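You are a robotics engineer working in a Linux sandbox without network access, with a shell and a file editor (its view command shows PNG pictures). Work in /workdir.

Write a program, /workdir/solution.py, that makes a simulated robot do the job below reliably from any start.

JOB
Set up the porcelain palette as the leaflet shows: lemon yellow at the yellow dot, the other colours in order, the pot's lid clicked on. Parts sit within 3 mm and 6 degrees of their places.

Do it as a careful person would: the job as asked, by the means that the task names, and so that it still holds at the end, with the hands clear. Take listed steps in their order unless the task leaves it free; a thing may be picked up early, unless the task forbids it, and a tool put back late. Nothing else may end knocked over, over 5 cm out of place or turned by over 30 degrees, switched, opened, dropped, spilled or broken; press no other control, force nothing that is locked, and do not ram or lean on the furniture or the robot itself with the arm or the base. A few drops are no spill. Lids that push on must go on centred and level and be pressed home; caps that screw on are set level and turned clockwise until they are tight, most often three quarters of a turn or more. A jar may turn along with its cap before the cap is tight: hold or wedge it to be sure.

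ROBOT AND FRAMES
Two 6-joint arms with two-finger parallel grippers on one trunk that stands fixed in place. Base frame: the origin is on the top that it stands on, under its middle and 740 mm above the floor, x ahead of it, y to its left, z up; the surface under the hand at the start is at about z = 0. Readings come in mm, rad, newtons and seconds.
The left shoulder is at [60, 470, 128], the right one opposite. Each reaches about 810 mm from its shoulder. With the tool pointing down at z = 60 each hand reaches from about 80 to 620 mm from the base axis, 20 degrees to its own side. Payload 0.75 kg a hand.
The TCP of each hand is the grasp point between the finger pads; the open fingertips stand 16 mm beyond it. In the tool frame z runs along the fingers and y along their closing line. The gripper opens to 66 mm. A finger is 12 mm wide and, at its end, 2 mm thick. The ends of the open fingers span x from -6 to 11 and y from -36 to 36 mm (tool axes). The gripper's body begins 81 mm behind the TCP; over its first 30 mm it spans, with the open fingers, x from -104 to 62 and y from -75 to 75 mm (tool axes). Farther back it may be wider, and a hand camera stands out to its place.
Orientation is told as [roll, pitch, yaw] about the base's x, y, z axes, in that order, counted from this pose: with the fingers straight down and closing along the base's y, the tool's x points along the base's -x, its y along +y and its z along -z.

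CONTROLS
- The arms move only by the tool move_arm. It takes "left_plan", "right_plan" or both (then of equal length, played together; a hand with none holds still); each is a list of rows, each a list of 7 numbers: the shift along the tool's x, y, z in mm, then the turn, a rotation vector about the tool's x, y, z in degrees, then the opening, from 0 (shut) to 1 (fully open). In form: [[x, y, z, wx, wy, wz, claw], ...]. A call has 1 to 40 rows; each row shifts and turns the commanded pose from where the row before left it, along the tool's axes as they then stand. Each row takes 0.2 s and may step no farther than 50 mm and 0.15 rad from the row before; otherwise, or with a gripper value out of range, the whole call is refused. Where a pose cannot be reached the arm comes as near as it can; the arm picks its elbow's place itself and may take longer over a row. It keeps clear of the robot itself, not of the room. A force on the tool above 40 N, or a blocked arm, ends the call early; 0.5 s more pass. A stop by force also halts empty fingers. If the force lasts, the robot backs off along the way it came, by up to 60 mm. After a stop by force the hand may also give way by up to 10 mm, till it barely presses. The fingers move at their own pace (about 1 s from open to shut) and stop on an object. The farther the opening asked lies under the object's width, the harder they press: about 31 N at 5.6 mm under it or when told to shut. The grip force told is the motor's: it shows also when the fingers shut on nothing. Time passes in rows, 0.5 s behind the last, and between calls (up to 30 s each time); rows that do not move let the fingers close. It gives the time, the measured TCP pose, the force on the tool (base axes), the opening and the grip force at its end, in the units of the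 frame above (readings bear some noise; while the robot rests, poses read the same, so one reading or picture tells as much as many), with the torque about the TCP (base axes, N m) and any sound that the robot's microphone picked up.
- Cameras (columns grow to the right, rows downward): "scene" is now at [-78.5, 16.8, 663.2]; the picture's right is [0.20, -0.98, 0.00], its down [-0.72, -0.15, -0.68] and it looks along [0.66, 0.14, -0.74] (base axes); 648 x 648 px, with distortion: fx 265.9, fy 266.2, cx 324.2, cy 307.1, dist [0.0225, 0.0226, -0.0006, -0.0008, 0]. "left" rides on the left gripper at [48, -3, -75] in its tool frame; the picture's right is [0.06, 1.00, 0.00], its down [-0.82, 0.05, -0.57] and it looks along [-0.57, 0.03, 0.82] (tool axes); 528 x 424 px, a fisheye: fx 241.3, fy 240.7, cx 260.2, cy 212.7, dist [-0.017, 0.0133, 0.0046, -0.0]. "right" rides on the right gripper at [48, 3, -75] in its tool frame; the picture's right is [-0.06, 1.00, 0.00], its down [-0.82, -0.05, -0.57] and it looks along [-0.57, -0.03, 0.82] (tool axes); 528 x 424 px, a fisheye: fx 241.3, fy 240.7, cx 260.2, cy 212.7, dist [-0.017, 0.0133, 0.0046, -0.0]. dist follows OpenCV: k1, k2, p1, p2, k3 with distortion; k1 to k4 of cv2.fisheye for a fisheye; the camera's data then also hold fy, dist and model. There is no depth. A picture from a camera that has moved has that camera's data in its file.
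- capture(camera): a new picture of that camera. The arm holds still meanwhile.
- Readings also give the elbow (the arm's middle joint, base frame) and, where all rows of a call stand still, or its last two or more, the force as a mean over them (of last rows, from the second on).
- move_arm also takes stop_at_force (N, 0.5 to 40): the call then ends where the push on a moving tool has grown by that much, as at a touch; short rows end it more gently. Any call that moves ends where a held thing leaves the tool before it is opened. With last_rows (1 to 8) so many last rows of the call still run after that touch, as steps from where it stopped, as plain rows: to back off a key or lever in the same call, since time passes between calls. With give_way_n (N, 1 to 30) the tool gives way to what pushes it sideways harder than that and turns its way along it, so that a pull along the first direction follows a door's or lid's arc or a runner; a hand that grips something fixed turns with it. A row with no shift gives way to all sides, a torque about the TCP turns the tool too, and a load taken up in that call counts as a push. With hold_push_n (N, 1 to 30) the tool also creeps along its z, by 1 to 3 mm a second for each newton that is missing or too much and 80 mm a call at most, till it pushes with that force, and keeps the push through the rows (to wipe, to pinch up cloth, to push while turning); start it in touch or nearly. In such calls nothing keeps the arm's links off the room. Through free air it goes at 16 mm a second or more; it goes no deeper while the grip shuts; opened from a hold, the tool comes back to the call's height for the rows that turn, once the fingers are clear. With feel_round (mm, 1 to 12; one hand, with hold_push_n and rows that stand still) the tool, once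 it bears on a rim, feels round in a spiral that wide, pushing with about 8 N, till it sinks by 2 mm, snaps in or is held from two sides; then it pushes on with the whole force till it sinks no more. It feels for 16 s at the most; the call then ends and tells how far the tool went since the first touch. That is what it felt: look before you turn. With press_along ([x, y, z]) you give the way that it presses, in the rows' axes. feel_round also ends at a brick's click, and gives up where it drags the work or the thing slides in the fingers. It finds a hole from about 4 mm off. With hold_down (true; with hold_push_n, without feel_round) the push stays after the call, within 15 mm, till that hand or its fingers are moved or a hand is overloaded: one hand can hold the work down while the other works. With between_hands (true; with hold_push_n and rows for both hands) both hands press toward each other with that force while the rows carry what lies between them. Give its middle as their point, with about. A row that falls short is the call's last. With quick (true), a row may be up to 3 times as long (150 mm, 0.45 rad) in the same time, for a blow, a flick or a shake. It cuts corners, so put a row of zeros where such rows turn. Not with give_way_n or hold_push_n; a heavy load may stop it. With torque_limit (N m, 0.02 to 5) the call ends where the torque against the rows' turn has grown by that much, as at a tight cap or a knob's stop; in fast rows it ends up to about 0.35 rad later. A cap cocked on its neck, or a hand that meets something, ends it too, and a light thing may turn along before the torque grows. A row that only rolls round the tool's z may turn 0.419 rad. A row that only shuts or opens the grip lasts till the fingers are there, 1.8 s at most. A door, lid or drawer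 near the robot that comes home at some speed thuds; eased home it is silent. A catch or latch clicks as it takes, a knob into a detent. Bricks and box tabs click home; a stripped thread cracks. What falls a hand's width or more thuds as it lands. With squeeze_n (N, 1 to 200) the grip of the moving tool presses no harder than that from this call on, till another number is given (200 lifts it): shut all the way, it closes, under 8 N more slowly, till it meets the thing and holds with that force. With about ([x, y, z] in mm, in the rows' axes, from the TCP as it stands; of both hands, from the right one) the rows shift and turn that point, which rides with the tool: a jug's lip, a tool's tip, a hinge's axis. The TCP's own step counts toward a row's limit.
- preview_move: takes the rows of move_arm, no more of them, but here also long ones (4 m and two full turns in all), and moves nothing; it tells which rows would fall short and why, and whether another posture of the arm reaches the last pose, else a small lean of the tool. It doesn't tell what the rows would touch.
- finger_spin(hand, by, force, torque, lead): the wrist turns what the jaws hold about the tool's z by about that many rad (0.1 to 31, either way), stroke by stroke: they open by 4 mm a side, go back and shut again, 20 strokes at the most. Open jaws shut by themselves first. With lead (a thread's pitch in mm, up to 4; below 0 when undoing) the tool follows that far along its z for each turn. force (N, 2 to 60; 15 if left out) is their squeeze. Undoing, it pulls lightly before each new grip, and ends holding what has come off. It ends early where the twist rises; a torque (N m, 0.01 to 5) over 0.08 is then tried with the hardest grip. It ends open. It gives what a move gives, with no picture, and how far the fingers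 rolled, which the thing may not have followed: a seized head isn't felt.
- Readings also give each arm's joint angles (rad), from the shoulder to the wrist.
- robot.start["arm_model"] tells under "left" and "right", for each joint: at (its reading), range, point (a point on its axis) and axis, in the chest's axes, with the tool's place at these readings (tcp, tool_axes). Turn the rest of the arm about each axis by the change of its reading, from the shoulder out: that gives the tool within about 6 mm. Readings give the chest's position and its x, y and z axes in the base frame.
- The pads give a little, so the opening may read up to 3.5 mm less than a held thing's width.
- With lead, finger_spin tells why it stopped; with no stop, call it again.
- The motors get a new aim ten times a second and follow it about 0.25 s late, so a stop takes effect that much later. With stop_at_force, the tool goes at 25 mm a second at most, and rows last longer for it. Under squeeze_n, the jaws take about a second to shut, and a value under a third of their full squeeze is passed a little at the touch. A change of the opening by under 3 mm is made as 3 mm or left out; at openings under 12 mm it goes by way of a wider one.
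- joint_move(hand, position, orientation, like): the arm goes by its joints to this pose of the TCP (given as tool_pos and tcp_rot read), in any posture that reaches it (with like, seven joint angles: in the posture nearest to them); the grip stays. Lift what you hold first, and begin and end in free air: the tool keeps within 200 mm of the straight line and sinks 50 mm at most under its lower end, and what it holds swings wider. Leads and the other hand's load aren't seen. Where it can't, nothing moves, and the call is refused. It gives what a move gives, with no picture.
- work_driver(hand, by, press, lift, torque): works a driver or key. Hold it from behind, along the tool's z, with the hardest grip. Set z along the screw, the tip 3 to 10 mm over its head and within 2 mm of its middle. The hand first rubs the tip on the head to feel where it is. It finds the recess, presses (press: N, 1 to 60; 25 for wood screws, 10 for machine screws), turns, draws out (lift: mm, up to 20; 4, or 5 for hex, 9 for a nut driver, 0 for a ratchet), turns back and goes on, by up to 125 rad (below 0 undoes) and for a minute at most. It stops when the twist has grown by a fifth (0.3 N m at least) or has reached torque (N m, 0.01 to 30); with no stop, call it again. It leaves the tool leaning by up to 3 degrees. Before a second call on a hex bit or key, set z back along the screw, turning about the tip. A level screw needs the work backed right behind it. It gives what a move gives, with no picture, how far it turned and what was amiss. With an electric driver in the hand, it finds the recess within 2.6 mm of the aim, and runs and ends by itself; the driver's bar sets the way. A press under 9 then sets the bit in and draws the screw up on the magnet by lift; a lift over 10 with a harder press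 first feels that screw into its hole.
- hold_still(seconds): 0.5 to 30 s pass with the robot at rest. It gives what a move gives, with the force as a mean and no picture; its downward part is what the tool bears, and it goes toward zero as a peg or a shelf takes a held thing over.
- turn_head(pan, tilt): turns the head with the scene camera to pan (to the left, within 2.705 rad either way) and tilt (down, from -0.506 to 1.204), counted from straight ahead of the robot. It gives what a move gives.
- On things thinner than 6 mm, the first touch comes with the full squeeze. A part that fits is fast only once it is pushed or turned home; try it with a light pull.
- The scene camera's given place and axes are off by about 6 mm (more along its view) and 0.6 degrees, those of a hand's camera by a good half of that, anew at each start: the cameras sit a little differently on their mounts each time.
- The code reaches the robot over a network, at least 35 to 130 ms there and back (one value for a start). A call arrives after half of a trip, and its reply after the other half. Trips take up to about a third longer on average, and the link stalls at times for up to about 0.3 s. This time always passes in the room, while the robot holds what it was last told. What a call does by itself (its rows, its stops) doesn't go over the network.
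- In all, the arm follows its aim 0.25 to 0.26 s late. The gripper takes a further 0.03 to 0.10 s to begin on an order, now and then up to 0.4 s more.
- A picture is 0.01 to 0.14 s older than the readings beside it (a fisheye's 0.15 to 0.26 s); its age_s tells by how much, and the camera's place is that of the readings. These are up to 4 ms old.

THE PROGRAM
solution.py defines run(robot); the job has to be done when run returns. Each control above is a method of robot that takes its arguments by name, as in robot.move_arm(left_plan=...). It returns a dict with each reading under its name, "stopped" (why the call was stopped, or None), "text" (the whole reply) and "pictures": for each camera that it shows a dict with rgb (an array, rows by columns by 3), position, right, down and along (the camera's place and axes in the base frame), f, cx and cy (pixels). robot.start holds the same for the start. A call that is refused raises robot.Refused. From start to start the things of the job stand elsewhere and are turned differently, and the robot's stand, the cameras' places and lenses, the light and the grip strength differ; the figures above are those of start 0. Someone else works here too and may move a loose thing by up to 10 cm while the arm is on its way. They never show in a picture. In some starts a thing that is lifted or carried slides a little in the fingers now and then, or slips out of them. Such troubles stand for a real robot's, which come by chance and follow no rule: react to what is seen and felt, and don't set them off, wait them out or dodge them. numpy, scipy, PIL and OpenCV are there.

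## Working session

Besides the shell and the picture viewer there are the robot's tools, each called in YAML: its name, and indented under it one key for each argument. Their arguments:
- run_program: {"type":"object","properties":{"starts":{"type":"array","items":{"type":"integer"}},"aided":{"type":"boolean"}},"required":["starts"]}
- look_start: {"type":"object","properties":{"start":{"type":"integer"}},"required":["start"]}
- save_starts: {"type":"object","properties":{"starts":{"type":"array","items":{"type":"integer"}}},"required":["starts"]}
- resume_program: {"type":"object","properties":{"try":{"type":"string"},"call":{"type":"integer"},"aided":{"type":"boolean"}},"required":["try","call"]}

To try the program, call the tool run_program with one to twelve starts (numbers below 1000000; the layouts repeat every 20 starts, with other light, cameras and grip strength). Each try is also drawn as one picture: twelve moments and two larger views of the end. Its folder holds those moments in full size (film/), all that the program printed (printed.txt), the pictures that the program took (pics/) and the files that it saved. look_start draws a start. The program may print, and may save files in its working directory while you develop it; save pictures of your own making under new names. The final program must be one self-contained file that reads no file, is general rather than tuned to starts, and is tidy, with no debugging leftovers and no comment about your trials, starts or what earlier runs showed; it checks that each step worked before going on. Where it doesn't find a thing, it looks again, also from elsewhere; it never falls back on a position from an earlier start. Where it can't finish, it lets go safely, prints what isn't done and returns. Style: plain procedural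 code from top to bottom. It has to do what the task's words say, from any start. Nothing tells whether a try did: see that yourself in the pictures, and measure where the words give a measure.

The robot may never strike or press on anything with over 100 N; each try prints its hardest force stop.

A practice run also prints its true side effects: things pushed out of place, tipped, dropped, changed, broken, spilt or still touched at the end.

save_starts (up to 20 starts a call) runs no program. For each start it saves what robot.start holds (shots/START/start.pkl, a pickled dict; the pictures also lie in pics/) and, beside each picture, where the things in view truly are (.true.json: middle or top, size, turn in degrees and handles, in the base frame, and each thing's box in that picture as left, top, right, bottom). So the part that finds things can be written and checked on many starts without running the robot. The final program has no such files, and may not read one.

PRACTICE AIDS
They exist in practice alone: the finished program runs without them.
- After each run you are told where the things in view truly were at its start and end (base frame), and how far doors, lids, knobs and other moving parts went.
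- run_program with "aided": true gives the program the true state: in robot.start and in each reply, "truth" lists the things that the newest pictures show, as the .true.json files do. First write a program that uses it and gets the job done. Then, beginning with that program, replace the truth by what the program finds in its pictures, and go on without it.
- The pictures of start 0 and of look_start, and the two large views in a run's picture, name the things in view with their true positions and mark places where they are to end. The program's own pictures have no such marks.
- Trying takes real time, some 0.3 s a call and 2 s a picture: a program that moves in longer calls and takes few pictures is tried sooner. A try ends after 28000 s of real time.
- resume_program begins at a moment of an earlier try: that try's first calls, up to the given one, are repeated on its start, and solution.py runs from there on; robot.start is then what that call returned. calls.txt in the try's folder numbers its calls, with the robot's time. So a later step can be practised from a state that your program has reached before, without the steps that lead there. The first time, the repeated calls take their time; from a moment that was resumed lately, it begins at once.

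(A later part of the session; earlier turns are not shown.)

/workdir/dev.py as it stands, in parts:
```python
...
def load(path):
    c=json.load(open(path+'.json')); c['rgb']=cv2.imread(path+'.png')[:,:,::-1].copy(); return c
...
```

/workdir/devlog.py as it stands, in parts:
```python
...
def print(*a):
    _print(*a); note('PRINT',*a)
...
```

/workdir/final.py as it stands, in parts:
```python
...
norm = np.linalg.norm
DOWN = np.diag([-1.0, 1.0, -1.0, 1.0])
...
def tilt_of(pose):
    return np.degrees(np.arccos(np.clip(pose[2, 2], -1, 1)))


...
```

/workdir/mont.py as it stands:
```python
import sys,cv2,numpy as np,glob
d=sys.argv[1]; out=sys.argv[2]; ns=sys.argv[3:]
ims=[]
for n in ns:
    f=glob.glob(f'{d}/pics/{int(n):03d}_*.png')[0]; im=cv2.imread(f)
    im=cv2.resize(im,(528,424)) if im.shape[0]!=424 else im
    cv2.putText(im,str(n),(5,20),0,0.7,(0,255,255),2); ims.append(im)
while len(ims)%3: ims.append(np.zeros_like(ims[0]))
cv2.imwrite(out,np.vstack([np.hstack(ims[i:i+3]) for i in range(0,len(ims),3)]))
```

View /workdir/m44.png

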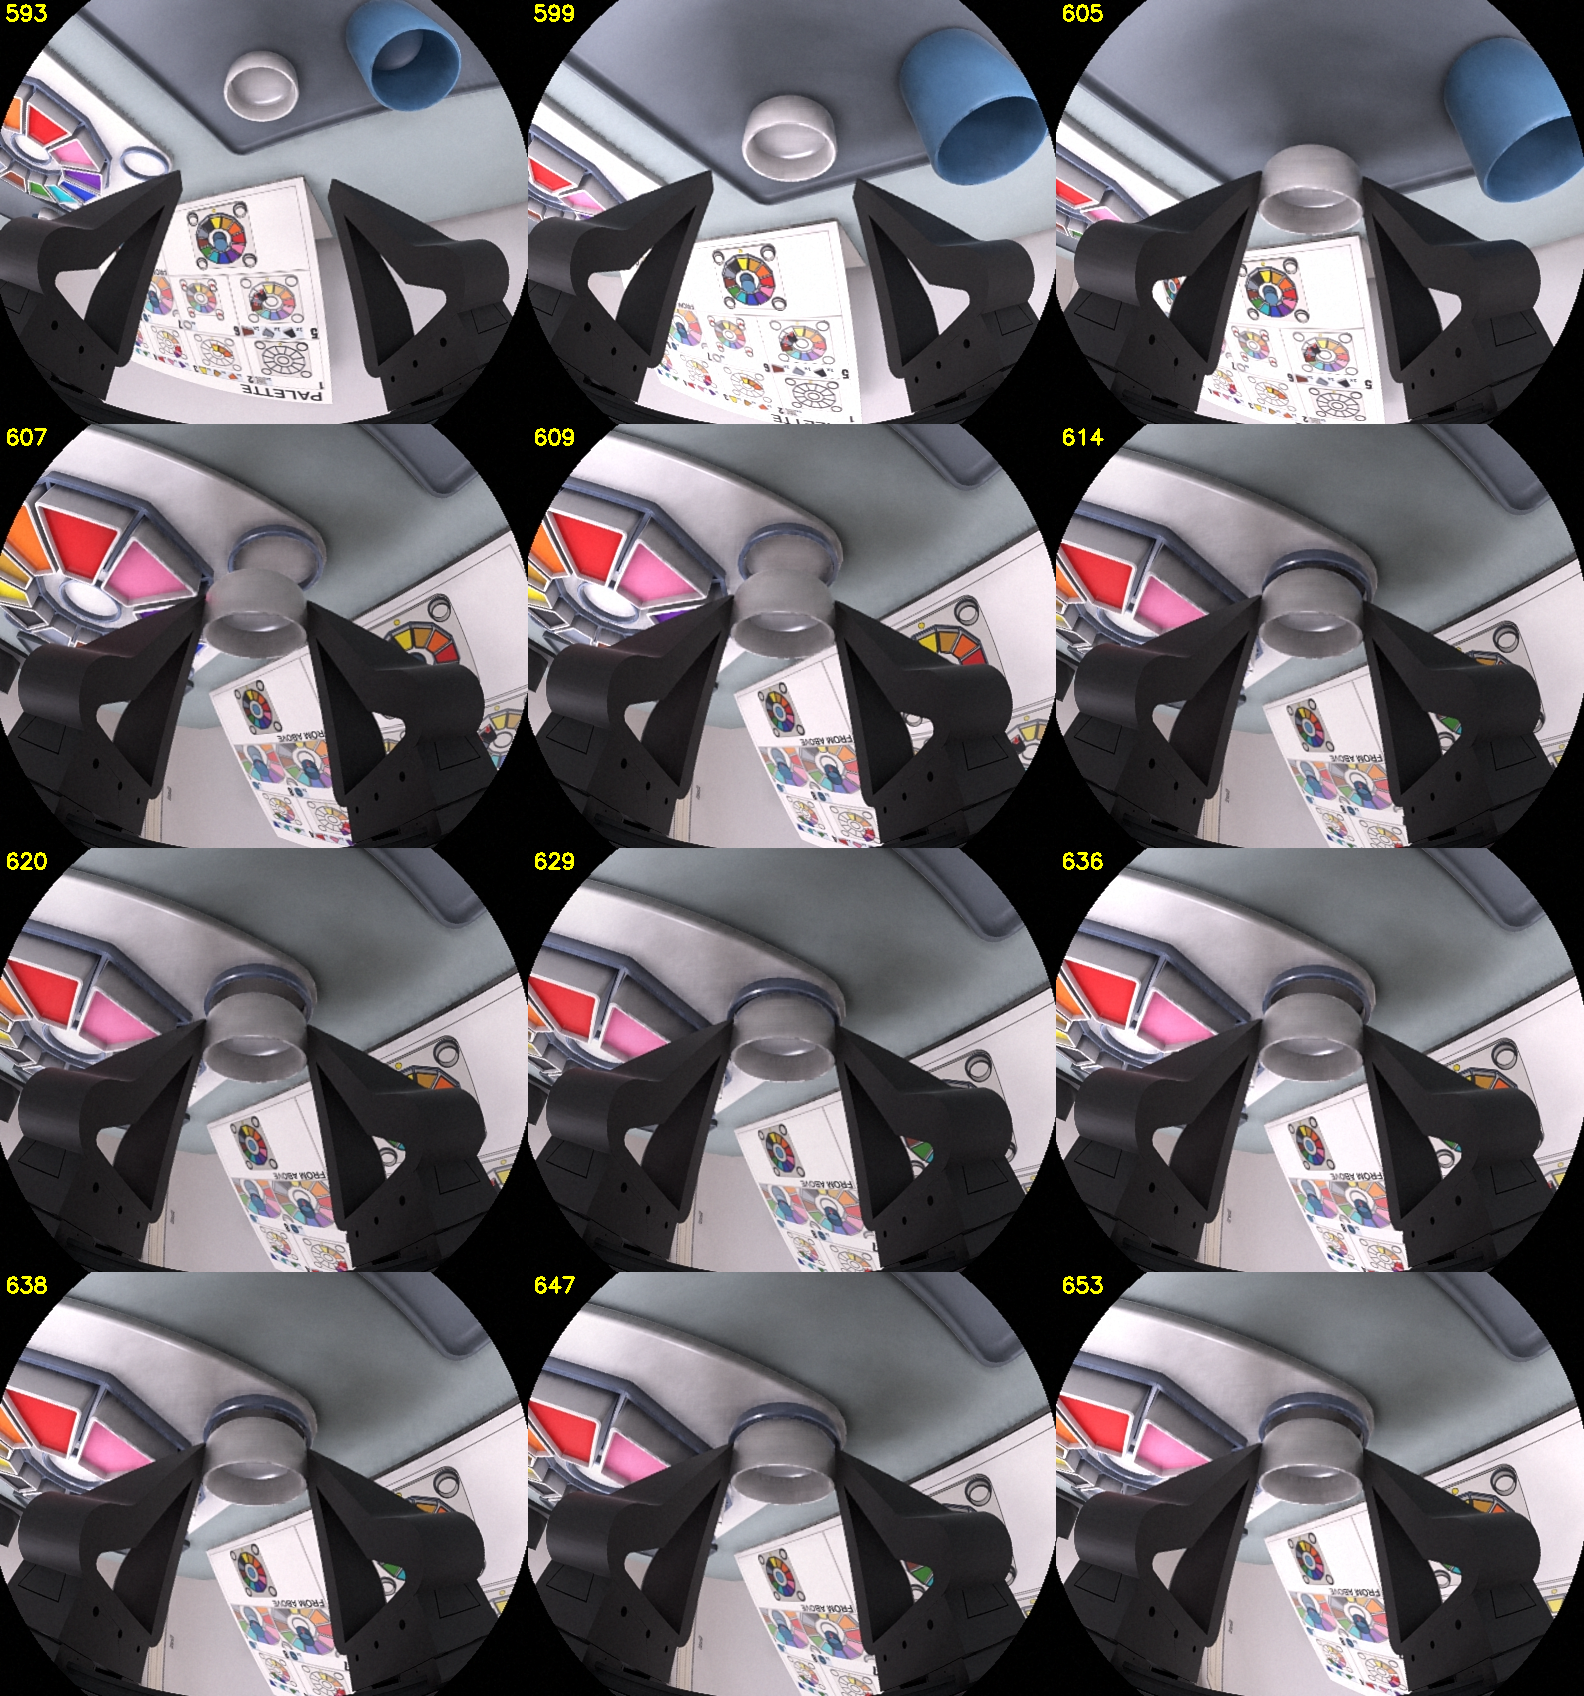

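```bash
cd /workdir && diff <(grep -v "note(" runs/031_start17/solution.py | sed -n '/^# -* arms/,/^def measure_palette/p') <(sed -n '/^# -* arms/,/^def measure_palette/p' final.py) | head -330
```

```text
11a12
>     """An arm's joint model and state: read is the tool's pose as read, aim as commanded, mount its camera's in it."""
57a59
>     """Take over a reply's readings; a held part's surveyed place follows the hand, in case it slips out."""
64d65
<     arm["reply"] = reply
96d96
<     return reply
184c184
<     return play(arm, [], rest=rest)
---
>     play(arm, [], rest=rest)
201c201
<     fits = [fit_edges(view, channel, lambda eye: edges, guess, [3, 3, 3, 0.2, 0.2, 0.2], (5, 3, 2))
---
>     fits = [fit_edges(view, channel, lambda _: edges, guess, [3, 3, 3, 0.2, 0.2, 0.2], (5, 3, 2))
207c207,208
< def calibrate_mount(job, arm):
---
> def calibrate_mount(arm):
>     """Find the hand camera's mount against one background after another, till the fingers fit well."""
328c329
<     """The cheapest plan whose grip is free and within reach, both on the part and at the goal."""
---
>     """The cheapest plan that is within reach, both on the part and at the goal; a tight grip is the last resort."""
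330,331c331,333
<     costs = [plan["cost"] + strain(job, plan["arm"], part["pose"] @ plan["grip"]["pose"])
<              + ramp(finger_room(part["pose"], plan["grip"], others), 14, 4) for plan in plans]
---
>     rooms = np.array([finger_room(part["pose"], plan["grip"], others) for plan in plans])
>     costs = [plan["cost"] + strain(job, plan["arm"], part["pose"] @ plan["grip"]["pose"]) for plan in plans]
>     costs += np.minimum(ramp(rooms, 14, 4), 16 - rooms.clip(max=4))
337c339
<     raise RuntimeError("no grip is free and within reach")
---
>     raise RuntimeError("out of reach")
350a353
> CLEARLY = dict(well=0.74, cup=0.79, pot=0.79, lid=0.79)
363,365c366,367
< def ruled_out(job, part):
<     """The places where a part is not to be sought: filled seats, and where it was lately sought in vain."""
<     return [job["palette"] @ other["seat"] for other in placed_parts(job)] + part["misses"][-2:]
---
> def filled_seats(job):
>     return [job["palette"] @ part["seat"] for part in placed_parts(job)]
392c394
<         found = find_parts(view, loose, WORKSPACE, TRAY, expected, ruled_out(job, wanted))
---
>         found = find_parts(view, loose, WORKSPACE, TRAY, expected, filled_seats(job) + [palette] + wanted["misses"])
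405,408d406
< def random_trials(spread):
<     return np.array([twist(step) for step in np.random.default_rng(0).normal(0, spread, (4000, 6))])
< 
< 
415a414,420
> def is_likely(view, kind, pose, taken):
>     """Whether a fitted part shows its top, keeps above the table and keeps out of the places that are taken."""
>     eye = (inv(pose) @ view["pose"])[:3, 3]
>     return (eye[2] > 0.5 * norm(eye) and carry(pose, outline(kind, 0))[:, 2].min() > -11
>             and all(apart(pose, other) > 22 or pose[2, 3] > other[2, 3] + 13 for other in taken))
> 
> 
417c422,425
<     """Tell a part from its neighbours in a close picture, whatever it stands on; gives the poses seen, by name."""
---
>     """Tell a part from its neighbours in a close picture, whatever it stands on.
> 
>     Gives how well it fits, from 0 to 1, and the poses seen, by name.
>     """
420,422c428,430
<     level = (scatter(6, (-4, 0, 4) if kind == "well" else (0,), (-5, 0, 5)), [5, 5, 8, 4, 4, 6])
<     aslant = (random_trials([7, 7, 7, 13, 13, 7]), [5, 5, 8, 8, 8, 8])
<     for trials, spread in (level, aslant):
---
>     best, seen = 0.0, {}
>     for fit_from, spares in ((locate_level, []), (locate_tilted, ["second", "third"])):
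>         sought = near + [dict(part, name=name) for name in spares]
424,433c432,443
<             found = find_parts(view, near, (y + 150, y - 150, x - 150, x + 150), floor, poses, taken)
<             guesses = [shift(z=floor - z) @ expected]
<             if part["name"] in found:
<                 spot = found[part["name"]]
<                 guesses.append(spot if kind == "well" else flat(*spot[:3, 3], yaw_of(expected)))
<             fits = [locate_part(view, kind, guess, trials, spread) for guess in guesses]
<             seen, hits, share = refit_aslant(view, kind, max(fits, key=lambda fit: fit[2] * (fit[1] > 25)))
<             if share > 0.76 and hits > 25 and all(apart(seen, pose) > 22 or seen[2, 3] > pose[2, 3] + 13 for pose in taken):
<                 return {**confirmed(view, near, found, seen[2, 3] - floor), part["name"]: seen}
<     return {}
---
>             found = find_parts(view, sought, (y + 150, y - 150, x - 150, x + 150), floor, poses, taken)
>             spots = [found[name] for name in [part["name"]] + spares if name in found]
>             spots = spots if kind == "well" else [flat(*spot[:3, 3], yaw_of(expected)) for spot in spots]
>             fits = [fit_from(view, kind, guess) for guess in [shift(z=floor - z) @ expected] + spots]
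>             fits = [fit for fit in fits if fit[1] > 25 and has_colour(view, part, fit[0])]
>             for fit in sorted(fits, key=lambda fit: -fit[2])[:1 + len(spares)]:
>                 pose, _, share = refit_aslant(view, kind, fit)
>                 if share > best + 0.05 * bool(spares) and is_likely(view, kind, pose, taken):
>                     best, seen = share, {**confirmed(view, near, found, pose[2, 3] - floor), part["name"]: pose}
>             if best > 0.84:
>                 return best, seen
>     return best, seen
438c448
<     last = job["palette"] if part["pose"] is None else part["pose"]
---
>     last, best = job["palette"] if part["pose"] is None else part["pose"], 0.0
445,451c455,463
<         taken = [offset @ pose for pose in ruled_out(job, part) + claimed]
<         seen = sight(hand_view(arm), part, [part], {part["name"]: middle}, taken)
<         if seen:
<             part["pose"] = inv(offset) @ seen[part["name"]]
<             return
<     part["misses"] = []
<     raise RuntimeError("not found")
---
>         taken = [offset @ pose for pose in filled_seats(job) + claimed]
>         share, seen = sight(hand_view(arm), part, [part], {part["name"]: middle}, taken)
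>         if share > max(best, 0.62):
>             best, part["pose"] = share, inv(offset) @ seen[part["name"]]
>         if best > CLEARLY[part["kind"]]:
>             break
>     if not best:
>         part.update(misses=[], tries=part["tries"] + 3)
>         raise RuntimeError("not found")
459,463c471,475
<     near = [other for other in loose_parts(job) if other["pose"] is not None and apart(other["pose"], part["pose"]) < 190]
<     found = sight(hand_view(arm), part, near, {other["name"]: offset @ other["pose"] for other in near},
<                   [offset @ job["palette"] @ other["seat"] for other in placed_parts(job)])
<     if not found:
<         part["misses"].append(part["pose"])
---
>     near = [other for other in loose_parts(job)
>             if other["pose"] is not None and apart(other["pose"], part["pose"]) < 190]
>     share, found = sight(hand_view(arm), part, near, {other["name"]: offset @ other["pose"] for other in near},
>                          [offset @ seat for seat in filled_seats(job)])
>     if share < CLEARLY[part["kind"]]:
478c490,491
<     plans = list_plans(job, part)
---
>     plans, failed = list_plans(job, part), part["failed"]
>     part["misses"] = part["misses"][-1:] + [part["pose"]]
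485a499
>         part["failed"] = failed + [(arm["name"], plan["grip"]["name"])]
499c513
<     arm["opening"] = min(FULL_OPENING, grip["width"] + (room + 8 * (not grip["seats"]) if room < 20 else 30))
---
>     arm["opening"] = min(FULL_OPENING, grip["width"] + (max(room, 4) + 8 * (not grip["seats"]) if room < 20 else 30))
501d514
<     part["failed"].append((arm["name"], grip["name"]))
512d524
<         part["misses"].append(part["pose"])
514c526
<     part["failed"].pop()
---
>     part.update(misses=[], failed=part["failed"][:-1])
538c550
<     seen, hits, share = max(zip(fits, weights), key=lambda pair: pair[0][1] * pair[1])[0]
---
>     seen, _, share = max(zip(fits, weights), key=lambda pair: pair[0][1] * pair[1])[0]
551c563,564
< WIDE_TRIALS = random_trials([9, 9, 4, 1.5, 1.5, 2.5])
---
> WIDE_STEPS = np.random.default_rng(0).normal(0, [9, 9, 4, 1.5, 1.5, 2.5], (4000, 6))
> WIDE_TRIALS = np.array([twist(step) for step in WIDE_STEPS])
```

```bash
cd /workdir && cat dev.py | head -80; cat runs/033_start44/pics/609_left.json; for d in runs/02[5-9]* runs/03[01]*; do echo "== $d"; awk '/^===== cup 1/{f=1} /^===== cup 2/{f=0} f' $d/notes.txt | grep -E "^(plan|palette|seated)" | cut -c1-110 | head -8; done 2>/dev/null | head -150
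```

```text
import json,pickle,glob,sys,os,time
from mont import mont
for f in sorted(glob.glob('/workdir/p[0-9]_*.py')): exec(compile(open(f).read(),f,'exec'))
np.set_printoptions(precision=2,suppress=True,linewidth=170)
def load(path):
    c=json.load(open(path+'.json')); c['rgb']=cv2.imread(path+'.png')[:,:,::-1].copy(); return c
def draw(v,uv,s=3,col=(0,0,255),im=None,r=5):
    if im is None: im=cv2.resize(np.clip(v['rgb'],0,255).astype(np.uint8)[:,:,::-1],None,fx=s,fy=s,interpolation=cv2.INTER_CUBIC)
    for p in uv: cv2.circle(im,tuple(np.round(((p+.5)*s-.5)*4).astype(int)),r,col,-1,cv2.LINE_AA,2)
    return im
def geofit(items,model,g,free,reach=2,rounds=3,least=2.):
    """items: [view,channel,pose,freemask]; refines geometry g and poses."""
    from scipy.optimize import least_squares
    for _ in range(rounds):
        M=[]
        for it in items:
            v,ch,T=it[:3];eye=inv(T)[:3,3];E=model(g,eye,it);uv,n=edge_pixels(v,T,E);d,ok=seek_edges(ch,uv,n,E[:,6],reach);ok=ok!=0;ok&=is_free(it[3],uv);M.append((eye,ok,uv+n*d[:,None],n))
        def r1(gg,it,m,x): return (((project(it[0],carry(it[2]@twist(x),model(gg,m[0],it)[:,:3]))-m[2])*m[3]).sum(1))[m[1]]
        X=np.zeros((len(items),6))
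        for k in range(6):
            H=np.eye(len(free))*1e-3;b=np.zeros(len(free));keep=[]
            for it,m,x in zip(items,M,X):
                r=r1(g,it,m,x);w=1/(1+(r/(reach/4))**2)
                A=np.array([(r1(g,it,m,x+e*1e-3)-r)/1e-3 for e in np.eye(6)]).T
                B=np.array([(r1({**g,f:g[f]+1e-3},it,m,x)-r)/1e-3 for f in free]).T
                pri=np.diag(1/np.array(it[4],float)**2); x0=untwist(inv(it[5])@it[2]@twist(x))
                Hi=inv(A.T@(A*w[:,None])+pri);C=A.T@(B*w[:,None]);a=A.T@(w*r)+pri@x0
                H+=B.T@(B*w[:,None])-C.T@Hi@C;b+=B.T@(w*r)-C.T@Hi@a;keep.append((Hi,C,a,r))
            dg=-np.linalg.solve(H,b)
            for f,d in zip(free,dg): g[f]+=d
            for x,(Hi,C,a,r) in zip(X,keep): x-=Hi@(a+C@dg)
        for it,x in zip(items,X): it[2]=it[2]@twist(x)
    r=np.concatenate([k[3] for k in keep])
    print({k:round(float(x),2) for k,x in g.items()},'med',np.median(abs(r)).round(3),'n',len(r),'sd',np.sqrt(np.diag(inv(H)))*.3)
def locate0(v,ch,model,T,span,spread,blur,step=1.5,yaws=(-4,0,4),free=None,thin=1):
    r=np.arange(-span,span+.1,step)
    G=best_guesses(v,ch,model(inv(T)[:3,3])[::thin],[T@flat(a,b,0,c) for a in r for b in r for c in yaws],blur,5,free)
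    return max((fit_edges(v,ch,model,p,spread,(7,5,4,3,2,2),free) for p in G),key=lambda f:f[1])
def view_of(l,base):
    v=make_view(base); v['rgb']=l[5].astype(np.float32); v['pose']=l[2]@l[3]
    for side in(-1,1): v['free']=blank(v,v['free'],carry(inv(l[3]),finger_outline(l[4],side)),4)
    return v
def crop(v,uv,s=3,half=80,r=4):
    c=np.clip(uv.mean(0).astype(int),half,(v['rgb'].shape[1]-half,v['rgb'].shape[0]-half))
    return draw(v,uv,s,r=r)[(c[1]-half)*s:(c[1]+half)*s,(c[0]-half)*s:(c[0]+half)*s]
def note(*a): pass
def open_run(name):
    d=glob.glob(f'/workdir/runs/{name}*')[0]; L=pickle.load(open(d+'/log.pkl','rb'))
    files=[f for f in sorted(glob.glob(d+'/pics/*.png'),key=lambda f:int(os.path.basename(f).split('_')[0])) if not os.path.basename(f).startswith('000')]
    V=[l[1] for l in L if l[0]=='view'];H={l[1]:l for l in L if l[0]=='hand'}
    assert len(V)==len(files),(len(V),len(files))
    def view(i):
        v=make_view(dict(V[i],rgb=cv2.imread(files[i])[:,:,::-1]))
        if i in H:
            _,_,name,read,mount,width=H[i];v['pose']=read@mount;v['read']=read;v['mount']=mount;v['width']=width
            v=without_fingers(v,mount,width)
        return v
    return L,view
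def show(L,view,ids,s=2,half=110,cols=4,pal=False,out='v/a.png'):
    ims=[]
    for i in ids:
        v=view(i);uv=[]
        for l in L:
            if l[0]=='part' and l[1]==i:
                T=inv(v['pose'])@l[4][0];uv.append(edge_pixels(v,T,part_edges(l[2],inv(T)[:3,3],False))[0])
        if half and uv: im=crop(v,np.vstack(uv),s,half,3)
        else: im=cv2.resize(draw(v,np.vstack(uv) if uv else [],1,r=2),None,fx=s*(2*half/528 if half else 1),fy=s*(2*half/528 if half else 1))
        im=np.ascontiguousarray(im);cv2.putText(im,str(i),(5,20),0,.7,(0,255,0),2);ims.append(im)
    mont(ims,out,cols)

def show2(items,s=3,half=75,cols=4,out='v/a.png',which=-1,gain=True):
    """items: (run, view id); overlays the chosen logged part fit; green = on an edge"""
    ims=[];cache={}
    for it in items:
        r,i=it[:2]
        if r not in cache: cache[r]=open_run(r)
        L,view=cache[r];v=view(i);ls=[l for l in L if l[0]=='part' and l[1]==i]
        l=ls[it[2] if len(it)>2 else which];T=inv(v['pose'])@l[4][0];E=part_edges(l[2],inv(T)[:3,3],False);uv,n=edge_pixels(v,T,E)
        d,ok=seek_edges(channel_of(l[2],v['rgb']),uv,n,E[:,6],2);ok=ok!=0;ok&=abs(d)<.9;fr=is_free(v,uv)
        im=draw(v,uv[ok&fr],s,(0,255,0),r=4);im=draw(v,uv[~ok&fr],s,(0,0,255),im,r=4)
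{"position": [390.9, 45.8, 102.1], "right": [0.8478, 0.5284, -0.044], "down": [0.2827, -0.3802, 0.8806], "along": [0.4486, -0.7591, -0.4718], "f": 241.3, "cx": 260.2, "cy": 212.7, "fy": 240.7, "dist": [-0.017, 0.0133, 0.0046, -0.0], "model": "fisheye", "age_s": 0.223}== runs/025_start1
plan left 2.22 True [  0. -28.   0.]
plan left 1.23 True [  0. -28.   0.]
palette [ 2.5 -3.6  0.3 -0.1  1.6  1.7] 143 0.67
palette [-0.2 -0.5 -0.1 -0.1 -0.1 -0. ] 144 0.64
plan left 2.64 True [  0. -28.   0.]
plan left 1.23 True [  0. -28.   0.]
plan left 2.22 True [  0. -28.   0.]
plan left 1.22 True [  0. -28.   0.]
== runs/025_start2
plan left 0.53 True [  7.9   7.9 -89.8]
plan left -0.47 True [  7.9   7.9 -89.8]
palette [ 3.3 -3.5  5.  -1.5  1.6  1.4] 201 0.71
palette [-0.3  0.1  0.5 -0.3  0.2 -0. ] 161 0.66
palette [ 0.1 -0.1  0.7  0.   0.  -0.1] 161 0.66
palette [ 0.8  0.2  0.2 -0.2  0.1  0.2] 163 0.73
palette [ 0.5  0.2 -0.4 -0.  -0.2  0. ] 158 0.73
palette [ 0.1  0.2  0.4 -0.1  0.1  0.2] 165 0.79
== runs/025_start3
plan left 0.00 True [0. 0. 0.]
plan left -1.00 True [0. 0. 0.]
palette [-1.6  1.3  3.  -0.5  0.4 -1.1] 160 0.70
palette [ 0.5  0.2 -0.2  0.1  0.1  0. ] 118 0.72
palette [ 0.5 -0.1  1.4 -0.2 -0.7  0.4] 74 0.62
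palette [-0.1  0.1 -0.  -0.5 -0.2 -0.2] 76 0.61
palette [ 0.6  0.  -0.5 -0.1  1.1  0.1] 74 0.69
seated? [ 1.5  2.4  4.5 -1.2  0.1 -0.2]
== runs/025_start4
plan left 2.12 True [  0. -28.   0.]
plan left 1.12 True [  0. -28.   0.]
palette [ 7.3 -3.9  2.4 -0.5  0.6  0. ] 162 0.58
palette [-1.5 -3.8 -1.4  0.1 -0.2 -0.2] 133 0.57
palette [-0.2  0.1  0.2 -0.   0.2  0.1] 115 0.57
palette [ 1.8  0.   2.6 -0.8 -1.5  0.4] 68 0.61
palette [ 0.   0.5  0.2  0.   0.  -0.1] 61 0.61
seated? [ 0.4 -1.1  5.3 -0.3 -1.2  0. ]
== runs/026_start5
plan left 0.56 True [  7.9   7.9 -89.8]
plan left -0.44 True [  7.9   7.9 -89.8]
palette [ 4.2  0.   1.2 -1.5 -0.8  0.2] 236 0.69
palette [-0.5  0.5 -0.1 -0.1 -0.   0. ] 203 0.66
palette [ 0.3  0.3 -0.5 -0.   0.1  0.1] 199 0.70
palette [-0.1  0.3 -0.3 -0.1 -0.1  0. ] 136 0.75
palette [-1.  -0.1 -1.1  0.1  0.3 -0.5] 109 0.75
seated? [ 0.6 -1.3  3.  -0.4  0.1  0.5]
== runs/026_start6
plan left 0.00 True [0. 0. 0.]
plan left -1.00 True [0. 0. 0.]
palette [ 2.6 -1.7  1.1 -3.9  1.5  2.4] 234 0.77
palette [ 1.8  0.9  1.4 -0.  -0.2  0.4] 204 0.78
palette [ 0.1  0.2 -0.2 -0.1  0.1  0. ] 213 0.81
palette [ 0.5  1.4  0.4 -0.1 -0.4  0.3] 138 0.68
palette [ 0.1 -0.   0.2 -0.2 -0.   0.1] 130 0.65
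palette [ 0.3  1.1 -0.3 -0.9 -0.1  0.2] 106 0.64
== runs/026_start7
plan left 0.02 True [0. 0. 0.]
plan left -0.98 True [0. 0. 0.]
palette [ 1.2 -1.   0.9  0.3  1.  -0.4] 251 0.78
palette [ 0.3 -0.  -0.8 -0.3  0.1  0. ] 207 0.87
palette [ 0.9 -0.3  0.1  0.1  0.  -0. ] 125 0.89
palette [ 0.5 -0.4 -0.3 -0.1  0.1 -0.2] 92 0.86
seated? [-1.2 -0.7  0.2  0.2  0.   0.3]
palette [-1.2  0.9  0.3 -0.2 -0.1  0.2] 231 0.86
== runs/026_start8
plan left 0.00 True [0. 0. 0.]
plan left -1.00 True [0. 0. 0.]
palette [ 1.1 -3.4  2.3 -1.2  4.1  1.2] 205 0.73
palette [ 1.9 -0.9  2.2 -0.1  0.5 -0.4] 161 0.65
palette [-0.5  0.   0.2  0.   0.   0. ] 156 0.61
palette [ 2.   0.6  1.2  0.2 -0.2  0.2] 116 0.64
palette [-0.9  0.3 -2.8 -0.   0.7 -0.1] 122 0.63
palette [ 0.1 -0.4  0.1 -0.2  0.3  0.1] 113 0.62
== runs/027_start10
plan left 0.07 True [  0.   0. -90.]
plan left -1.00 True [  0.   0. -90.]
palette [ 0.4  1.   0.7  3.3 -2.  -4.5] 264 0.84
palette [ 0.1 -2.1  0.5 -0.4  0.  -0.1] 192 0.92
palette [-0.1  0.1  0.3  0.   0.1 -0. ] 217 0.90
palette [-0.5 -1.  -0.3  0.   0.1 -0.1] 143 0.94
palette [-0.3 -0.6  0.3  0.1  0.  -0.1] 111 0.95
seated? [ 0.4 -0.  -0.4  0.1 -0.   0.1]
== runs/027_start11
plan left 0.15 True [  0.   0. -90.]
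plan left -0.85 True [  0.   0. -90.]
palette [ 0.3  0.5  1.3  1.  -0.8  1.2] 290 0.82
palette [-0.  -0.4 -1.  -0.6  0.4 -0.1] 223 0.88
palette [-0.3 -0.3 -0.3  0.   0.1 -0.1] 143 0.89
palette [ 0.5 -0.1 -0.6 -0.3  0.2 -0.2] 107 0.91
seated? [ 0.8 -1.1  1.3 -0.2  0.4  0.2]
palette [-0.   0.3  0.9  0.5 -0.3  0.2] 270 0.86
== runs/027_start12
plan left 0.54 True [  7.9   7.9 -89.8]
plan left -0.46 True [  7.9   7.9 -89.8]
palette [ 2.3  0.3  2.   1.  -2.5 -1.3] 249 0.73
palette [-1.   0.3 -0.3 -0.  -0.1  0.2] 193 0.65
palette [-1.  -0.3 -0.1  0.2 -0.1 -0.2] 109 0.61
palette [ 0.1 -0.5 -0.5 -0.2  0.3 -0.2] 116 0.61
palette [ 0.1  0.2 -0.  -0.  -0.   0.3] 98 0.66
seated? [ 0.3 -0.5 -0.  -3.2 -1.1  0.1]
== runs/027_start13
plan left 0.25 True [  7.9   7.9 -89.8]
plan left -0.75 True [  7.9   7.9 -89.8]
palette [ 2.7  0.1  4.3  2.3 -1.8  2.7] 242 0.65
palette [-0.1 -1.6  1.  -0.  -0.1 -0.3] 218 0.72
palette [-0.2 -0.6 -0.6 -0.3  0.1 -0.1] 156 0.78
palette [-0.3  0.1 -0.4  0.1  0.1  0. ] 153 0.78
palette [-0.4 -0.2 -0.2 -0.3  0.2  0.1] 128 0.74
seated? [-0.2  0.6  0.6 -0.2 -0.2  0.2]
== runs/027_start14
plan left 0.00 True [  0.   0. -90.]
plan left -1.00 True [  0.   0. -90.]
palette [ 0.  -3.1  0.6  0.1  1.6 -2. ] 240 0.81
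palette [ 1.1 -0.1  0.1  0.2  0.1 -0. ] 182 0.79
palette [ 0.5  0.2  0.4  0.2 -0.1  0.2] 113 0.65
palette [ 0.7 -0.5 -0.6 -0.5  0.5 -0.2] 113 0.75
seated? [-1.  -0.7  0.2 -1.5 -0.1  0.1]
palette [-1.2  0.2 -0.1  0.  -0.1  0. ] 178 0.84
== runs/027_start9
plan left 0.00 True [  0.   0. -90.]
plan left -1.00 True [  0.   0. -90.]
palette [ 1.3  0.9  0.3 -2.6  0.6  1.8] 243 0.76
palette [ 1.2  0.2 -0.8 -0.3  0.3  0.1] 217 0.85
palette [ 0.6  1.2 -0.1 -0.2  0.1  0.2] 140 0.95
palette [ 0.2 -0.3  0.3  0.   0.1 -0. ] 139 0.93
palette [ 0.1  0.1  0.  -0.1 -0.1  0.1] 136 0.94
palette [ 0.3  0.6 -0.1 -0.   0.1 -0. ] 112 0.96
== runs/028_start15
plan left 0.00 True [0. 0. 0.]
plan left -1.00 True [0. 0. 0.]
plan left 0.00 True [0. 0. 0.]
plan left -1.00 True [0. 0. 0.]
palette [-0.3  1.3 -0.7  2.7 -1.6 -3.9] 223 0.70
palette [-0.2 -0.6  0.7  0.4 -0.  -0.1] 174 0.71
palette [ 0.3 -1.8 -0.7 -0.6  0.3 -0.4] 122 0.70
palette [ 0.1 -0.1  0.  -0.3 -0.  -0.1] 126 0.70
== runs/028_start16
plan left 0.06 True [  0.   0. -90.]
plan left -1.00 True [  0.   0. -90.]
plan left 2.37 True [  0. -20.   0.]
plan left 0.00 True [  0. -20.   0.]
plan left -4.00 True [  0. -20.   0.]
palette [-0.5  4.  -3.1 -0.6  3.7  2.4] 205 0.76
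palette [ 1.6 -0.6  0.9 -0.3  0.1  0. ] 167 0.80
palette [ 1.3  0.5 -0.1 -0.  -0.1 -0.1] 138 0.79
== runs/028_start17
plan left 1.52 True [  0. -20.   0.]
plan left 0.52 True [  0. -20.   0.]
plan right 0.84 True [  13.1    3.5 -149.5]
plan right -0.56 True [  13.1    3.5 -149.5]
palette [-6.1  4.8  0.6 -1.5 -2.5  0.8] 285 0.77
```

```bash
cd /workdir && mv mont.py picmont.py && cat > mont.py <<'E'
import cv2,numpy as np
def mont(ims,out,cols=4):
    h=max(i.shape[0] for i in ims);w=max(i.shape[1] for i in ims);P=[]
    for i in ims:
        p=np.zeros((h,w,3),np.uint8);p[:i.shape[0],:i.shape[1]]=i;P.append(p)
    while len(P)%cols:P.append(np.zeros((h,w,3),np.uint8))
    cv2.imwrite(out,np.vstack([np.hstack(P[k:k+cols]) for k in range(0,len(P),cols)]))
E
sed -n 80,200p dev.py; ls *.py *.sh; awk '/^===== cup 1/{f=1} /^===== cup 2/{f=0} f' runs/025_start4/notes.txt | grep -vE "^(TEXT|settle|miss)" | cut -c1-130 | head -90
```

```text
        im=draw(v,uv[ok&fr],s,(0,255,0),r=4);im=draw(v,uv[~ok&fr],s,(0,0,255),im,r=4)
        c=np.clip(uv.mean(0).astype(int),half,(v['rgb'].shape[1]-half,v['rgb'].shape[0]-half))
        im=np.ascontiguousarray(im[(c[1]-half)*s:(c[1]+half)*s,(c[0]-half)*s:(c[0]+half)*s]);cv2.putText(im,f'{r} {i}',(5,20),0,.6,(0,255,0),2);ims.append(im)
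    mont(ims,out,cols)

_RUNS={}
def view_at(o):
    if o['run'] not in _RUNS: _RUNS[o['run']]=open_run(o['run'])
    return _RUNS[o['run']][1](o['id'])
def overlay(v,kind,pose,edges,s=3,half=80,label='',ch=None):
    T=inv(v['pose'])@pose;uv,n=edge_pixels(v,T,edges);fr=is_free(v,uv)
    im=draw(v,uv[fr],s,(0,255,0),r=4)
    c=np.clip(uv.mean(0).astype(int),half,(v['rgb'].shape[1]-half,v['rgb'].shape[0]-half))
    im=np.ascontiguousarray(im[(c[1]-half)*s:(c[1]+half)*s,(c[0]-half)*s:(c[0]+half)*s]);cv2.putText(im,label,(5,20),0,.6,(0,255,0),2);return im

def showpal(items,out='v/a.png',s=1.5,cols=3):
    ims=[]
    for r,i in items:
        v=view_at(dict(run=r,id=i));L=_RUNS[r][0];l=[l for l in L if l[0]=='palette' and l[1]==i][-1]
        placed=[p for p in list_parts() if p['name'] in l[2]];T=inv(v['pose'])@l[4][0];E=palette_edges(placed,inv(T)[:3,3])
        uv,n=edge_pixels(v,T,E);d,ok=seek_edges(v['rgb'].min(2),uv,n,E[:,6],2);ok=(ok!=0)&(abs(d)<.9);fr=is_free(v,uv)
        im=draw(v,uv[ok&fr],s,(0,255,0),r=5);im=draw(v,uv[~ok&fr],s,(0,0,255),im,r=5);cv2.putText(im,f'{r} {i}',(5,20),0,.6,(0,255,0),2);ims.append(im)
    mont(ims,out,cols)
build.sh
cal.py
cmp.sh
ctx.sh
cx.sh
dev.py
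devdrop.py
devlog.py
e1.py
e10.py
e11.py
e12.py
e13.py
e14.py
e15.py
e16.py
e17.py
e18.py
e2.py
e3.py
e4.py
e5.py
e6.py
e7.py
e8.py
e9.py
ed.py
exp.py
exp2.py
final.py
mkfinal.py
mkhard.py
mkpal.py
mkset.py
mont.py
p0_geom.py
p1_vis.py
p2_models.py
p3_find.py
p4_motion.py
p5_plan.py
p6_job.py
picmont.py
plot.py
sheet.py
sm.sh
solution.py
t1.py
t10.py
t11.py
t12.py
t13.py
t14.py
t15.py
t16.py
t17.py
t18.py
t19.py
t2.py
t20.py
t21.py
t22.py
t23.py
t24.py
t25.py
t26.py
t27.py
t28.py
t29.py
t3.py
t30.py
t31.py
t32.py
t33.py
t34.py
t35.py
t36.py
t37.py
t38.py
t39.py
t4.py
t40.py
t41.py
t42.py
t43.py
t44.py
t45.py
t46.py
t47.py
t48.py
t49.py
t5.py
t50.py
t51.py
t52.py
t53.py
t54.py
t55.py
t56.py
t57.py
t58.py
t59.py
t6.py
t60.py
t61.py
t62.py
t63.py
t64.py
t65.py
t66.py
t67.py
t68.py
t7.py
t8.py
t9.py
tail.py
===== cup 1
#view 138 call 589
survey [ 331.6 -126.1] -0.71 (np.float32(0.76017493), 692, 0.9045751633986928, array([ 0.5,  0. , -0. ,  0. ], dtype=float32)) 6 6
plan left 2.12 True [  0. -28.   0.]
#view 139 call 593
found 5.07 {'pot': 0.56, 'cup 1': 0.92}
first [404.8 112.5   1.5] [-3.5  3.6 -3.6] [0.5 0. ] 0.00 73 0.96
plan left 1.12 True [  0. -28.   0.]
#view 140 call 597
second [407.  113.1   1.4] [-0.5  0.3] 0.00 58 0.76 23.27
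gripped 42.80 32.90
#view 141 call 601
held [ 2.3  0.3  0.7  0.4 -1.   0. ] [4, 50, 50] 0.85 42.80
#view 142 call 603
held [-0.5  0.4  0.6  1.1  0.   0. ] [29, 31, 34] 0.49 42.80
palette [ 7.3 -3.9  2.4 -0.5  0.6  0. ] 162 0.58
#view 143 call 605
held [ 0.  -0.1 -0.  -0.5  0.4  0. ] [39, 38, 40] 0.66 42.80
palette [-1.5 -3.8 -1.4  0.1 -0.2 -0.2] 133 0.57
off [-2.8  2.9  4.1 -0.2 -0.2  0.1]
#view 144 call 607
held [-0.2  0.1  0.2  0.2  0.3  0. ] [41, 42, 43] 0.69 42.80
palette [-0.2  0.1  0.2 -0.   0.2  0.1] 115 0.57
off [-1.   1.  -1.2  0.1  0.4 -0.1]
#view 145 call 611
held [ 0.1  0.1  0.6  0.  -2.   0. ] [19, 41, 42] 0.69 42.80 SLID [ 0.1  0.1  0.6  0.  -2.   0. ]
palette [ 1.8  0.   2.6 -0.8 -1.5  0.4] 68 0.61
off [ 0.5 -0.4 -3.6 -0.7 -0.7 -0.4]
bear 4 0 [-1.   0.2  1.2] [4.83, -6.09, 6.33]
height 5.40
bear 4 1.50 [0.6 0.5 0.9] [6.64, -7.84, 6.8]
height 5.10
bear 4 2.50 [ 1.  -0.8  1. ] [1.34, -1.18, 3.61]
height 5.10
bear 4 3.50 [-1.1  0.1  0.9] [-1.89, 2.2, 4.99]
height 5.00
bear 7 0.00 [ 0.3 -0.2  1.4] [1.9, -2.86, 8.22]
height 4.90
#view 146 call 617
held [ 0.2 -0.1  0.5 -0.5 -0.9 -0. ] [25, 42, 43] 0.74 42.40 SLID [ 0.2 -0.1  0.5 -0.5 -0.9 -0. ]
palette [ 0.   0.5  0.2  0.   0.  -0.1] 61 0.61
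seated? [ 0.4 -1.1  5.3 -0.3 -1.2  0. ]
#view 147 call 623
held [-0.1  0.1  0.4  0.1 -1.2 -0. ] [28, 40, 40] 0.70 42.40 SLID [-0.1  0.1  0.4  0.1 -1.2 -0. ]
palette [-0.2 -0.1  0.2 -0.   0.   0.1] 58 0.60
off [-1.7  1.5 -3.1  0.5 -0.8 -0.1]
#view 148 call 628
held [ 0.  -0.1 -0.1 -0.1 -0.   0. ] [36, 37, 37] 0.63 42.40
palette [-0.1  0.3  0.  -0.  -0.2 -0.1] 68 0.60
off [ 0.9  2.4 -2.9 -0.3 -0.1  0.4]
#view 149 call 633
held [ 0.1 -0.1 -0.  -0.2 -0.8  0. ] [35, 40, 40] 0.61 42.40
palette [ 0.   0.1 -0.4  0.1  0.  -0.1] 74 0.63
off [-0.7 -1.7  0.3 -0.3  0.1 -0.2]
bear 4 0 [0.3 0.6 1. ] [10.79, -12.97, 4.64]
height 5.20
bear 4 1.50 [0.2 2.1 0.8] [-1.84, 3.12, 2.03]
height 5.00
bear 4 2.50 [0.3 1.8 0.8] [-8.54, 11.37, 0.69]
height 4.80
bear 4 3.50 [0.7 3.  0.5] [-4.3, 5.87, 0.46]
height 4.30
bear 7 0.00 [0.5 1.4 1.4] [6.48, -7.59, 7.16]
height 4.20
#view 150 call 639
held [ 0.9 -0.5  0.4 -1.5 -1.4  0. ] [20, 39, 40] 0.70 42.40 SLID [ 0.9 -0.5  0.4 -1.5 -1.4  0. ]
palette [ 0.  -0.3  0.3  0.1  0.1  0.2] 60 0.65
seated? [-2.   2.9  4.3 -1.6 -1.6  0.2]
#view 151 call 645
held [-0.1  0.1  0.3  0.1 -0.3  0. ] [31, 33, 33] 0.55 42.40
palette [-0.5  1.9  0.2  0.2  0.  -0.4] 74 0.60
off [ 2.8 -0.7  1.2 -0.1 -0.6  0.3]
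#view 152 call 650
held [-0.2  0.1  0.5  0.1 -1.  -0. ] [27, 34, 36] 0.48 42.40
palette [ 0.1 -0.4 -0.5  0.3 -0.1 -0.2] 57 0.61
off [-3.3  0.2 -4.  -0.4  0.2  0.3]
#view 153 call 655
held [-0.3  0.5  0.6  0.8 -1.  -0. ] [31, 37, 40] 0.55 42.40
palette [0.3 1.5 0.2 0.6 0.3 0.2] 77 0.55
off [ 4.  -2.   5.4 -0.  -1.  -0.3]
bear 4 0 [-1.1 -1.1 -1.5] [1.36, -2.34, 2.3]
height 2.73
bear 7 0.00 [-0.1  0.1  1.4] [-2.01, 2.74, 8.52]
height 2.63
#view 154 call 658
held [-0.1  0.2  0.9 -0.1 -1.2 -0. ] [25, 36, 37] 0.64 42.40 SLID [-0.1  0.2  0.9 -0.1 -1.2 -0. ]
palette [-0.6  0.1  1.1 -0.1  0.2 -0.5] 51 0.61
seated? [ 0.6 -1.2  2.9 -0.1 -1.6  0.5]
#view 155 call 663
held [ 0.  -0.2  0.2  0.  -1.1 -0. ] [24, 37, 37] 0.66 42.40 SLID [ 0.  -0.2  0.2  0.  -1.1 -0. ]
```

```bash
cd /workdir && grep -n "note(" p5_plan.py p6_job.py | cut -c1-220; cat > t69.py <<'E'
from dev import *
import re
rows=[]
for d in sorted(glob.glob('runs/02[5-9]*')+glob.glob('runs/03[01]*')):
    L=pickle.load(open(d+'/log.pkl','rb'))
    cur=None;last=None
    for l in L:
        if l[0]=='hand': last=l
        if l[0]!='note': continue
        a=l[1]
        if str(a[0]).startswith('====='):
            cur=dict(run=d[5:],name=' '.join(map(str,a))[6:],n=0,hits=[],share=[],offs=[],read=None)
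            rows.append(cur)
        elif cur is None: continue
        elif a[0]=='palette': cur['hits'].append(a[2]);cur['share'].append(a[3])
        elif a[0]=='off': cur['offs'].append(np.linalg.norm(a[1][:2]))
        elif a[0]=='seated?': cur['n']+=1;cur['read']=last[3];cur['arm']=last[2]
rows=[r for r in rows if r['n']]
for r in rows:
    T=r['read'];sh=np.array([60,470*(1 if r['arm']=='left' else -1),128.]);w=T[:3,3]-200*T[:3,2]-sh
    r['reach']=norm(w+(0,0,45));r['lean']=tilt_of(T@DOWN);r['cup']=r['name'].startswith('cup')
pickle.dump(rows,open('place.pkl','wb'))
for cup in (0,1):
  for lo,hi in ((0,400),(400,480),(480,520),(520,540),(540,555),(555,570),(570,600)):
    s=[r for r in rows if lo<=r['reach']<hi and r['cup']==cup]
    if s: print('cup' if cup else 'other',lo,hi,len(s),'trials',np.mean([r['n'] for r in s]).round(2),'max',max(r['n'] for r in s),'looks',np.mean([len(r['offs']) for r in s]).round(1),'hits',np.mean([min(r['hits']) for r in s]).round(0),'share',np.mean([min(r['share']) for r in s]).round(2))
for r in rows:
    if r['n']>1 or min(r['share'])<0.57 or r['reach']>555: print(r['run'],r['name'],r['arm'],round(r['reach']),round(r['lean']),r['n'],len(r['offs']),min(r['hits']),round(min(r['share']),2))
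E
python t69.py
```

```text
p5_plan.py:114:            note("plan", arm["name"], float(costs[best]), plan["final"], plan["grip"]["name"], plan["goal"][:2, 3], yaw_of(plan["goal"]))
p6_job.py:52:        note("survey", palette[:2, 3], yaw_of(palette), len(found), len(loose), round(MERIT.get(wanted["name"], 0), 2))
p6_job.py:86:            note("found", floor, {name: round(float(MERIT[name]), 2) for name in found})
p6_job.py:93:                note("first", pose[:3, 3], pose[:3, 3] - (x, y, z), pose[:2, 2] * 57, yaw_of(pose), _, share)
p6_job.py:173:    note("second", pose[:3, 3], pose[:2, 2] * 57, yaw_of(pose), hits, share, room)
p6_job.py:180:    note("gripped", arm["width"], arm["reply"][arm["name"] + "_grip_force"])
p6_job.py:208:    note("held", untwist(inv(pose) @ fits[1][0]), [fit[1] for fit in fits], share, arm["width"], *(["SLID", untwist(inv(pose) @ seen)] if seen is not fits[0][0] and (not fresh or seen is not fits[1][0]) els
p6_job.py:281:    note("palette", untwist(inv(palette @ pivot) @ found @ pivot), hits, share)
p6_job.py:301:        note("off", miss)
p6_job.py:311:    note("bear", force, radius, (arm["read"] - goal)[:3, 3], arm["reply"][arm["name"] + "_mean force"])
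p6_job.py:321:        note("height", height())
p6_job.py:326:        note("height", height())
p6_job.py:340:    note("RESULT", part["name"], off, hits, share, at_home[1] / max(anywhere[1], 1))
p6_job.py:363:        note("seated?", off)
p6_job.py:442:            note("=====", part["name"])
other 0 400 24 trials 1.21 max 6 looks 3.2 hits 215.0 share 0.78
other 400 480 90 trials 1.11 max 7 looks 3.1 hits 229.0 share 0.79
other 480 520 83 trials 1.04 max 3 looks 3.1 hits 214.0 share 0.76
other 520 540 64 trials 1.27 max 15 looks 3.4 hits 220.0 share 0.76
other 540 555 59 trials 1.0 max 1 looks 2.7 hits 203.0 share 0.76
other 555 570 26 trials 1.12 max 3 looks 2.8 hits 220.0 share 0.75
other 570 600 17 trials 1.24 max 3 looks 3.6 hits 204.0 share 0.75
cup 0 400 22 trials 1.14 max 3 looks 3.4 hits 111.0 share 0.77
cup 400 480 19 trials 1.16 max 3 looks 3.1 hits 119.0 share 0.75
cup 480 520 28 trials 1.18 max 3 looks 3.2 hits 103.0 share 0.76
cup 520 540 16 trials 1.12 max 2 looks 3.3 hits 83.0 share 0.77
cup 540 555 14 trials 1.29 max 4 looks 3.6 hits 89.0 share 0.69
cup 555 570 4 trials 1.0 max 1 looks 2.5 hits 94.0 share 0.77
cup 570 600 1 trials 6.0 max 6 looks 15.0 hits 51.0 share 0.55
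025_start1 lemon yellow right 434 2 2 6 222 0.79
025_start1 orange left 585 10 1 3 274 0.83
025_start2 rose left 502 15 3 7 161 0.81
025_start2 slate grey right 498 21 2 7 167 0.49
025_start2 cup 2 left 441 2 1 2 115 0.57
025_start3 turquoise left 563 2 1 2 249 0.77
025_start3 sap green right 571 13 2 5 161 0.8
025_start3 cup 1 left 488 0 2 4 68 0.61
025_start3 lid right 541 30 1 3 133 0.55
025_start4 lemon yellow right 423 1 2 6 210 0.75
025_start4 cup 1 left 573 19 6 15 51 0.55
026_start5 violet right 580 17 1 3 117 0.68
026_start5 slate grey left 571 19 1 4 229 0.82
026_start5 cup 1 left 553 8 4 7 109 0.66
026_start5 pot left 559 12 1 2 240 0.73
026_start6 turquoise left 566 6 1 3 286 0.79
026_start6 cup 4 right 557 20 1 2 74 0.74
026_start7 ultramarine left 560 2 1 2 243 0.75
026_start7 turquoise left 578 2 1 2 277 0.74
026_start7 sap green right 538 22 2 6 144 0.79
026_start7 lamp black right 556 10 1 2 191 0.76
026_start7 cup 4 right 534 21 2 5 61 0.76
026_start8 ultramarine left 566 8 3 7 223 0.71
026_start8 turquoise left 571 14 1 3 143 0.73
026_start8 cup 4 right 512 26 3 7 50 0.8
027_start10 ochre left 411 7 7 12 239 0.88
027_start10 turquoise left 556 3 1 4 296 0.86
027_start10 sap green left 560 4 1 2 242 0.91
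027_start10 burnt sienna right 558 9 1 2 239 0.84
027_start10 lamp black right 556 11 1 3 192 0.78
027_start11 ultramarine right 560 17 1 2 304 0.8
027_start11 turquoise left 590 8 1 2 160 0.74
027_start12 violet right 581 24 1 4 121 0.6
027_start13 cup 2 left 420 3 3 6 105 0.69
027_start14 turquoise left 567 2 1 3 293 0.87
027_start14 lamp black right 556 5 1 2 199 0.79
027_start14 lid right 532 26 3 8 181 0.7
027_start9 turquoise left 570 5 1 2 304 0.84
027_start9 sap green left 573 6 1 3 201 0.85
027_start9 cup 2 left 378 5 2 6 124 0.71
027_start9 lid right 556 19 1 3 255 0.74
028_start15 turquoise left 563 6 1 3 123 0.57
028_start15 burnt sienna right 557 11 1 2 208 0.66
028_start15 cup 4 right 557 20 1 3 73 0.78
028_start17 cup 1 right 558 8 1 3 157 0.77
028_start18 ultramarine right 571 27 1 4 118 0.71
028_start18 turquoise left 565 3 1 2 249 0.77
028_start18 sap green left 579 11 3 8 140 0.71
028_start18 cup 4 right 501 25 2 6 57 0.79
029_start16 violet left 479 4 2 8 124 0.69
029_start16 cup 4 right 525 22 2 5 56 0.73
029_start16 lid right 559 19 1 2 192 0.62
029_start18 turquoise left 569 2 1 3 239 0.75
029_start18 sap green left 580 9 1 2 238 0.84
029_start19 ultramarine right 574 19 1 4 320 0.78
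029_start19 turquoise left 571 16 2 5 152 0.71
029_start19 cup 2 left 398 3 3 8 112 0.74
030_start16 lid right 559 19 1 4 197 0.64
030_start17 orange right 525 14 15 26 342 0.82
030_start17 slate grey right 371 4 6 11 228 0.74
030_start17 cup 4 right 447 9 2 4 106 0.65
031_start15 turquoise left 576 3 1 3 260 0.74
031_start15 burnt sienna right 558 11 1 2 214 0.7
031_start15 lamp black right 558 8 1 3 168 0.7
031_start15 cup 1 left 492 3 2 5 111 0.59
031_start15 cup 4 right 559 20 1 2 74 0.78
031_start17 orange left 578 15 1 4 312 0.8
031_start17 pot left 564 33 2 7 139 0.65
031_start21 lemon yellow left 566 19 1 2 121 0.74
031_start21 orange left 587 10 1 3 253 0.73
031_start21 rose left 565 18 1 3 119 0.74
031_start21 cup 1 right 543 20 2 6 48 0.67
031_start21 pot right 473 4 2 4 145 0.66
```

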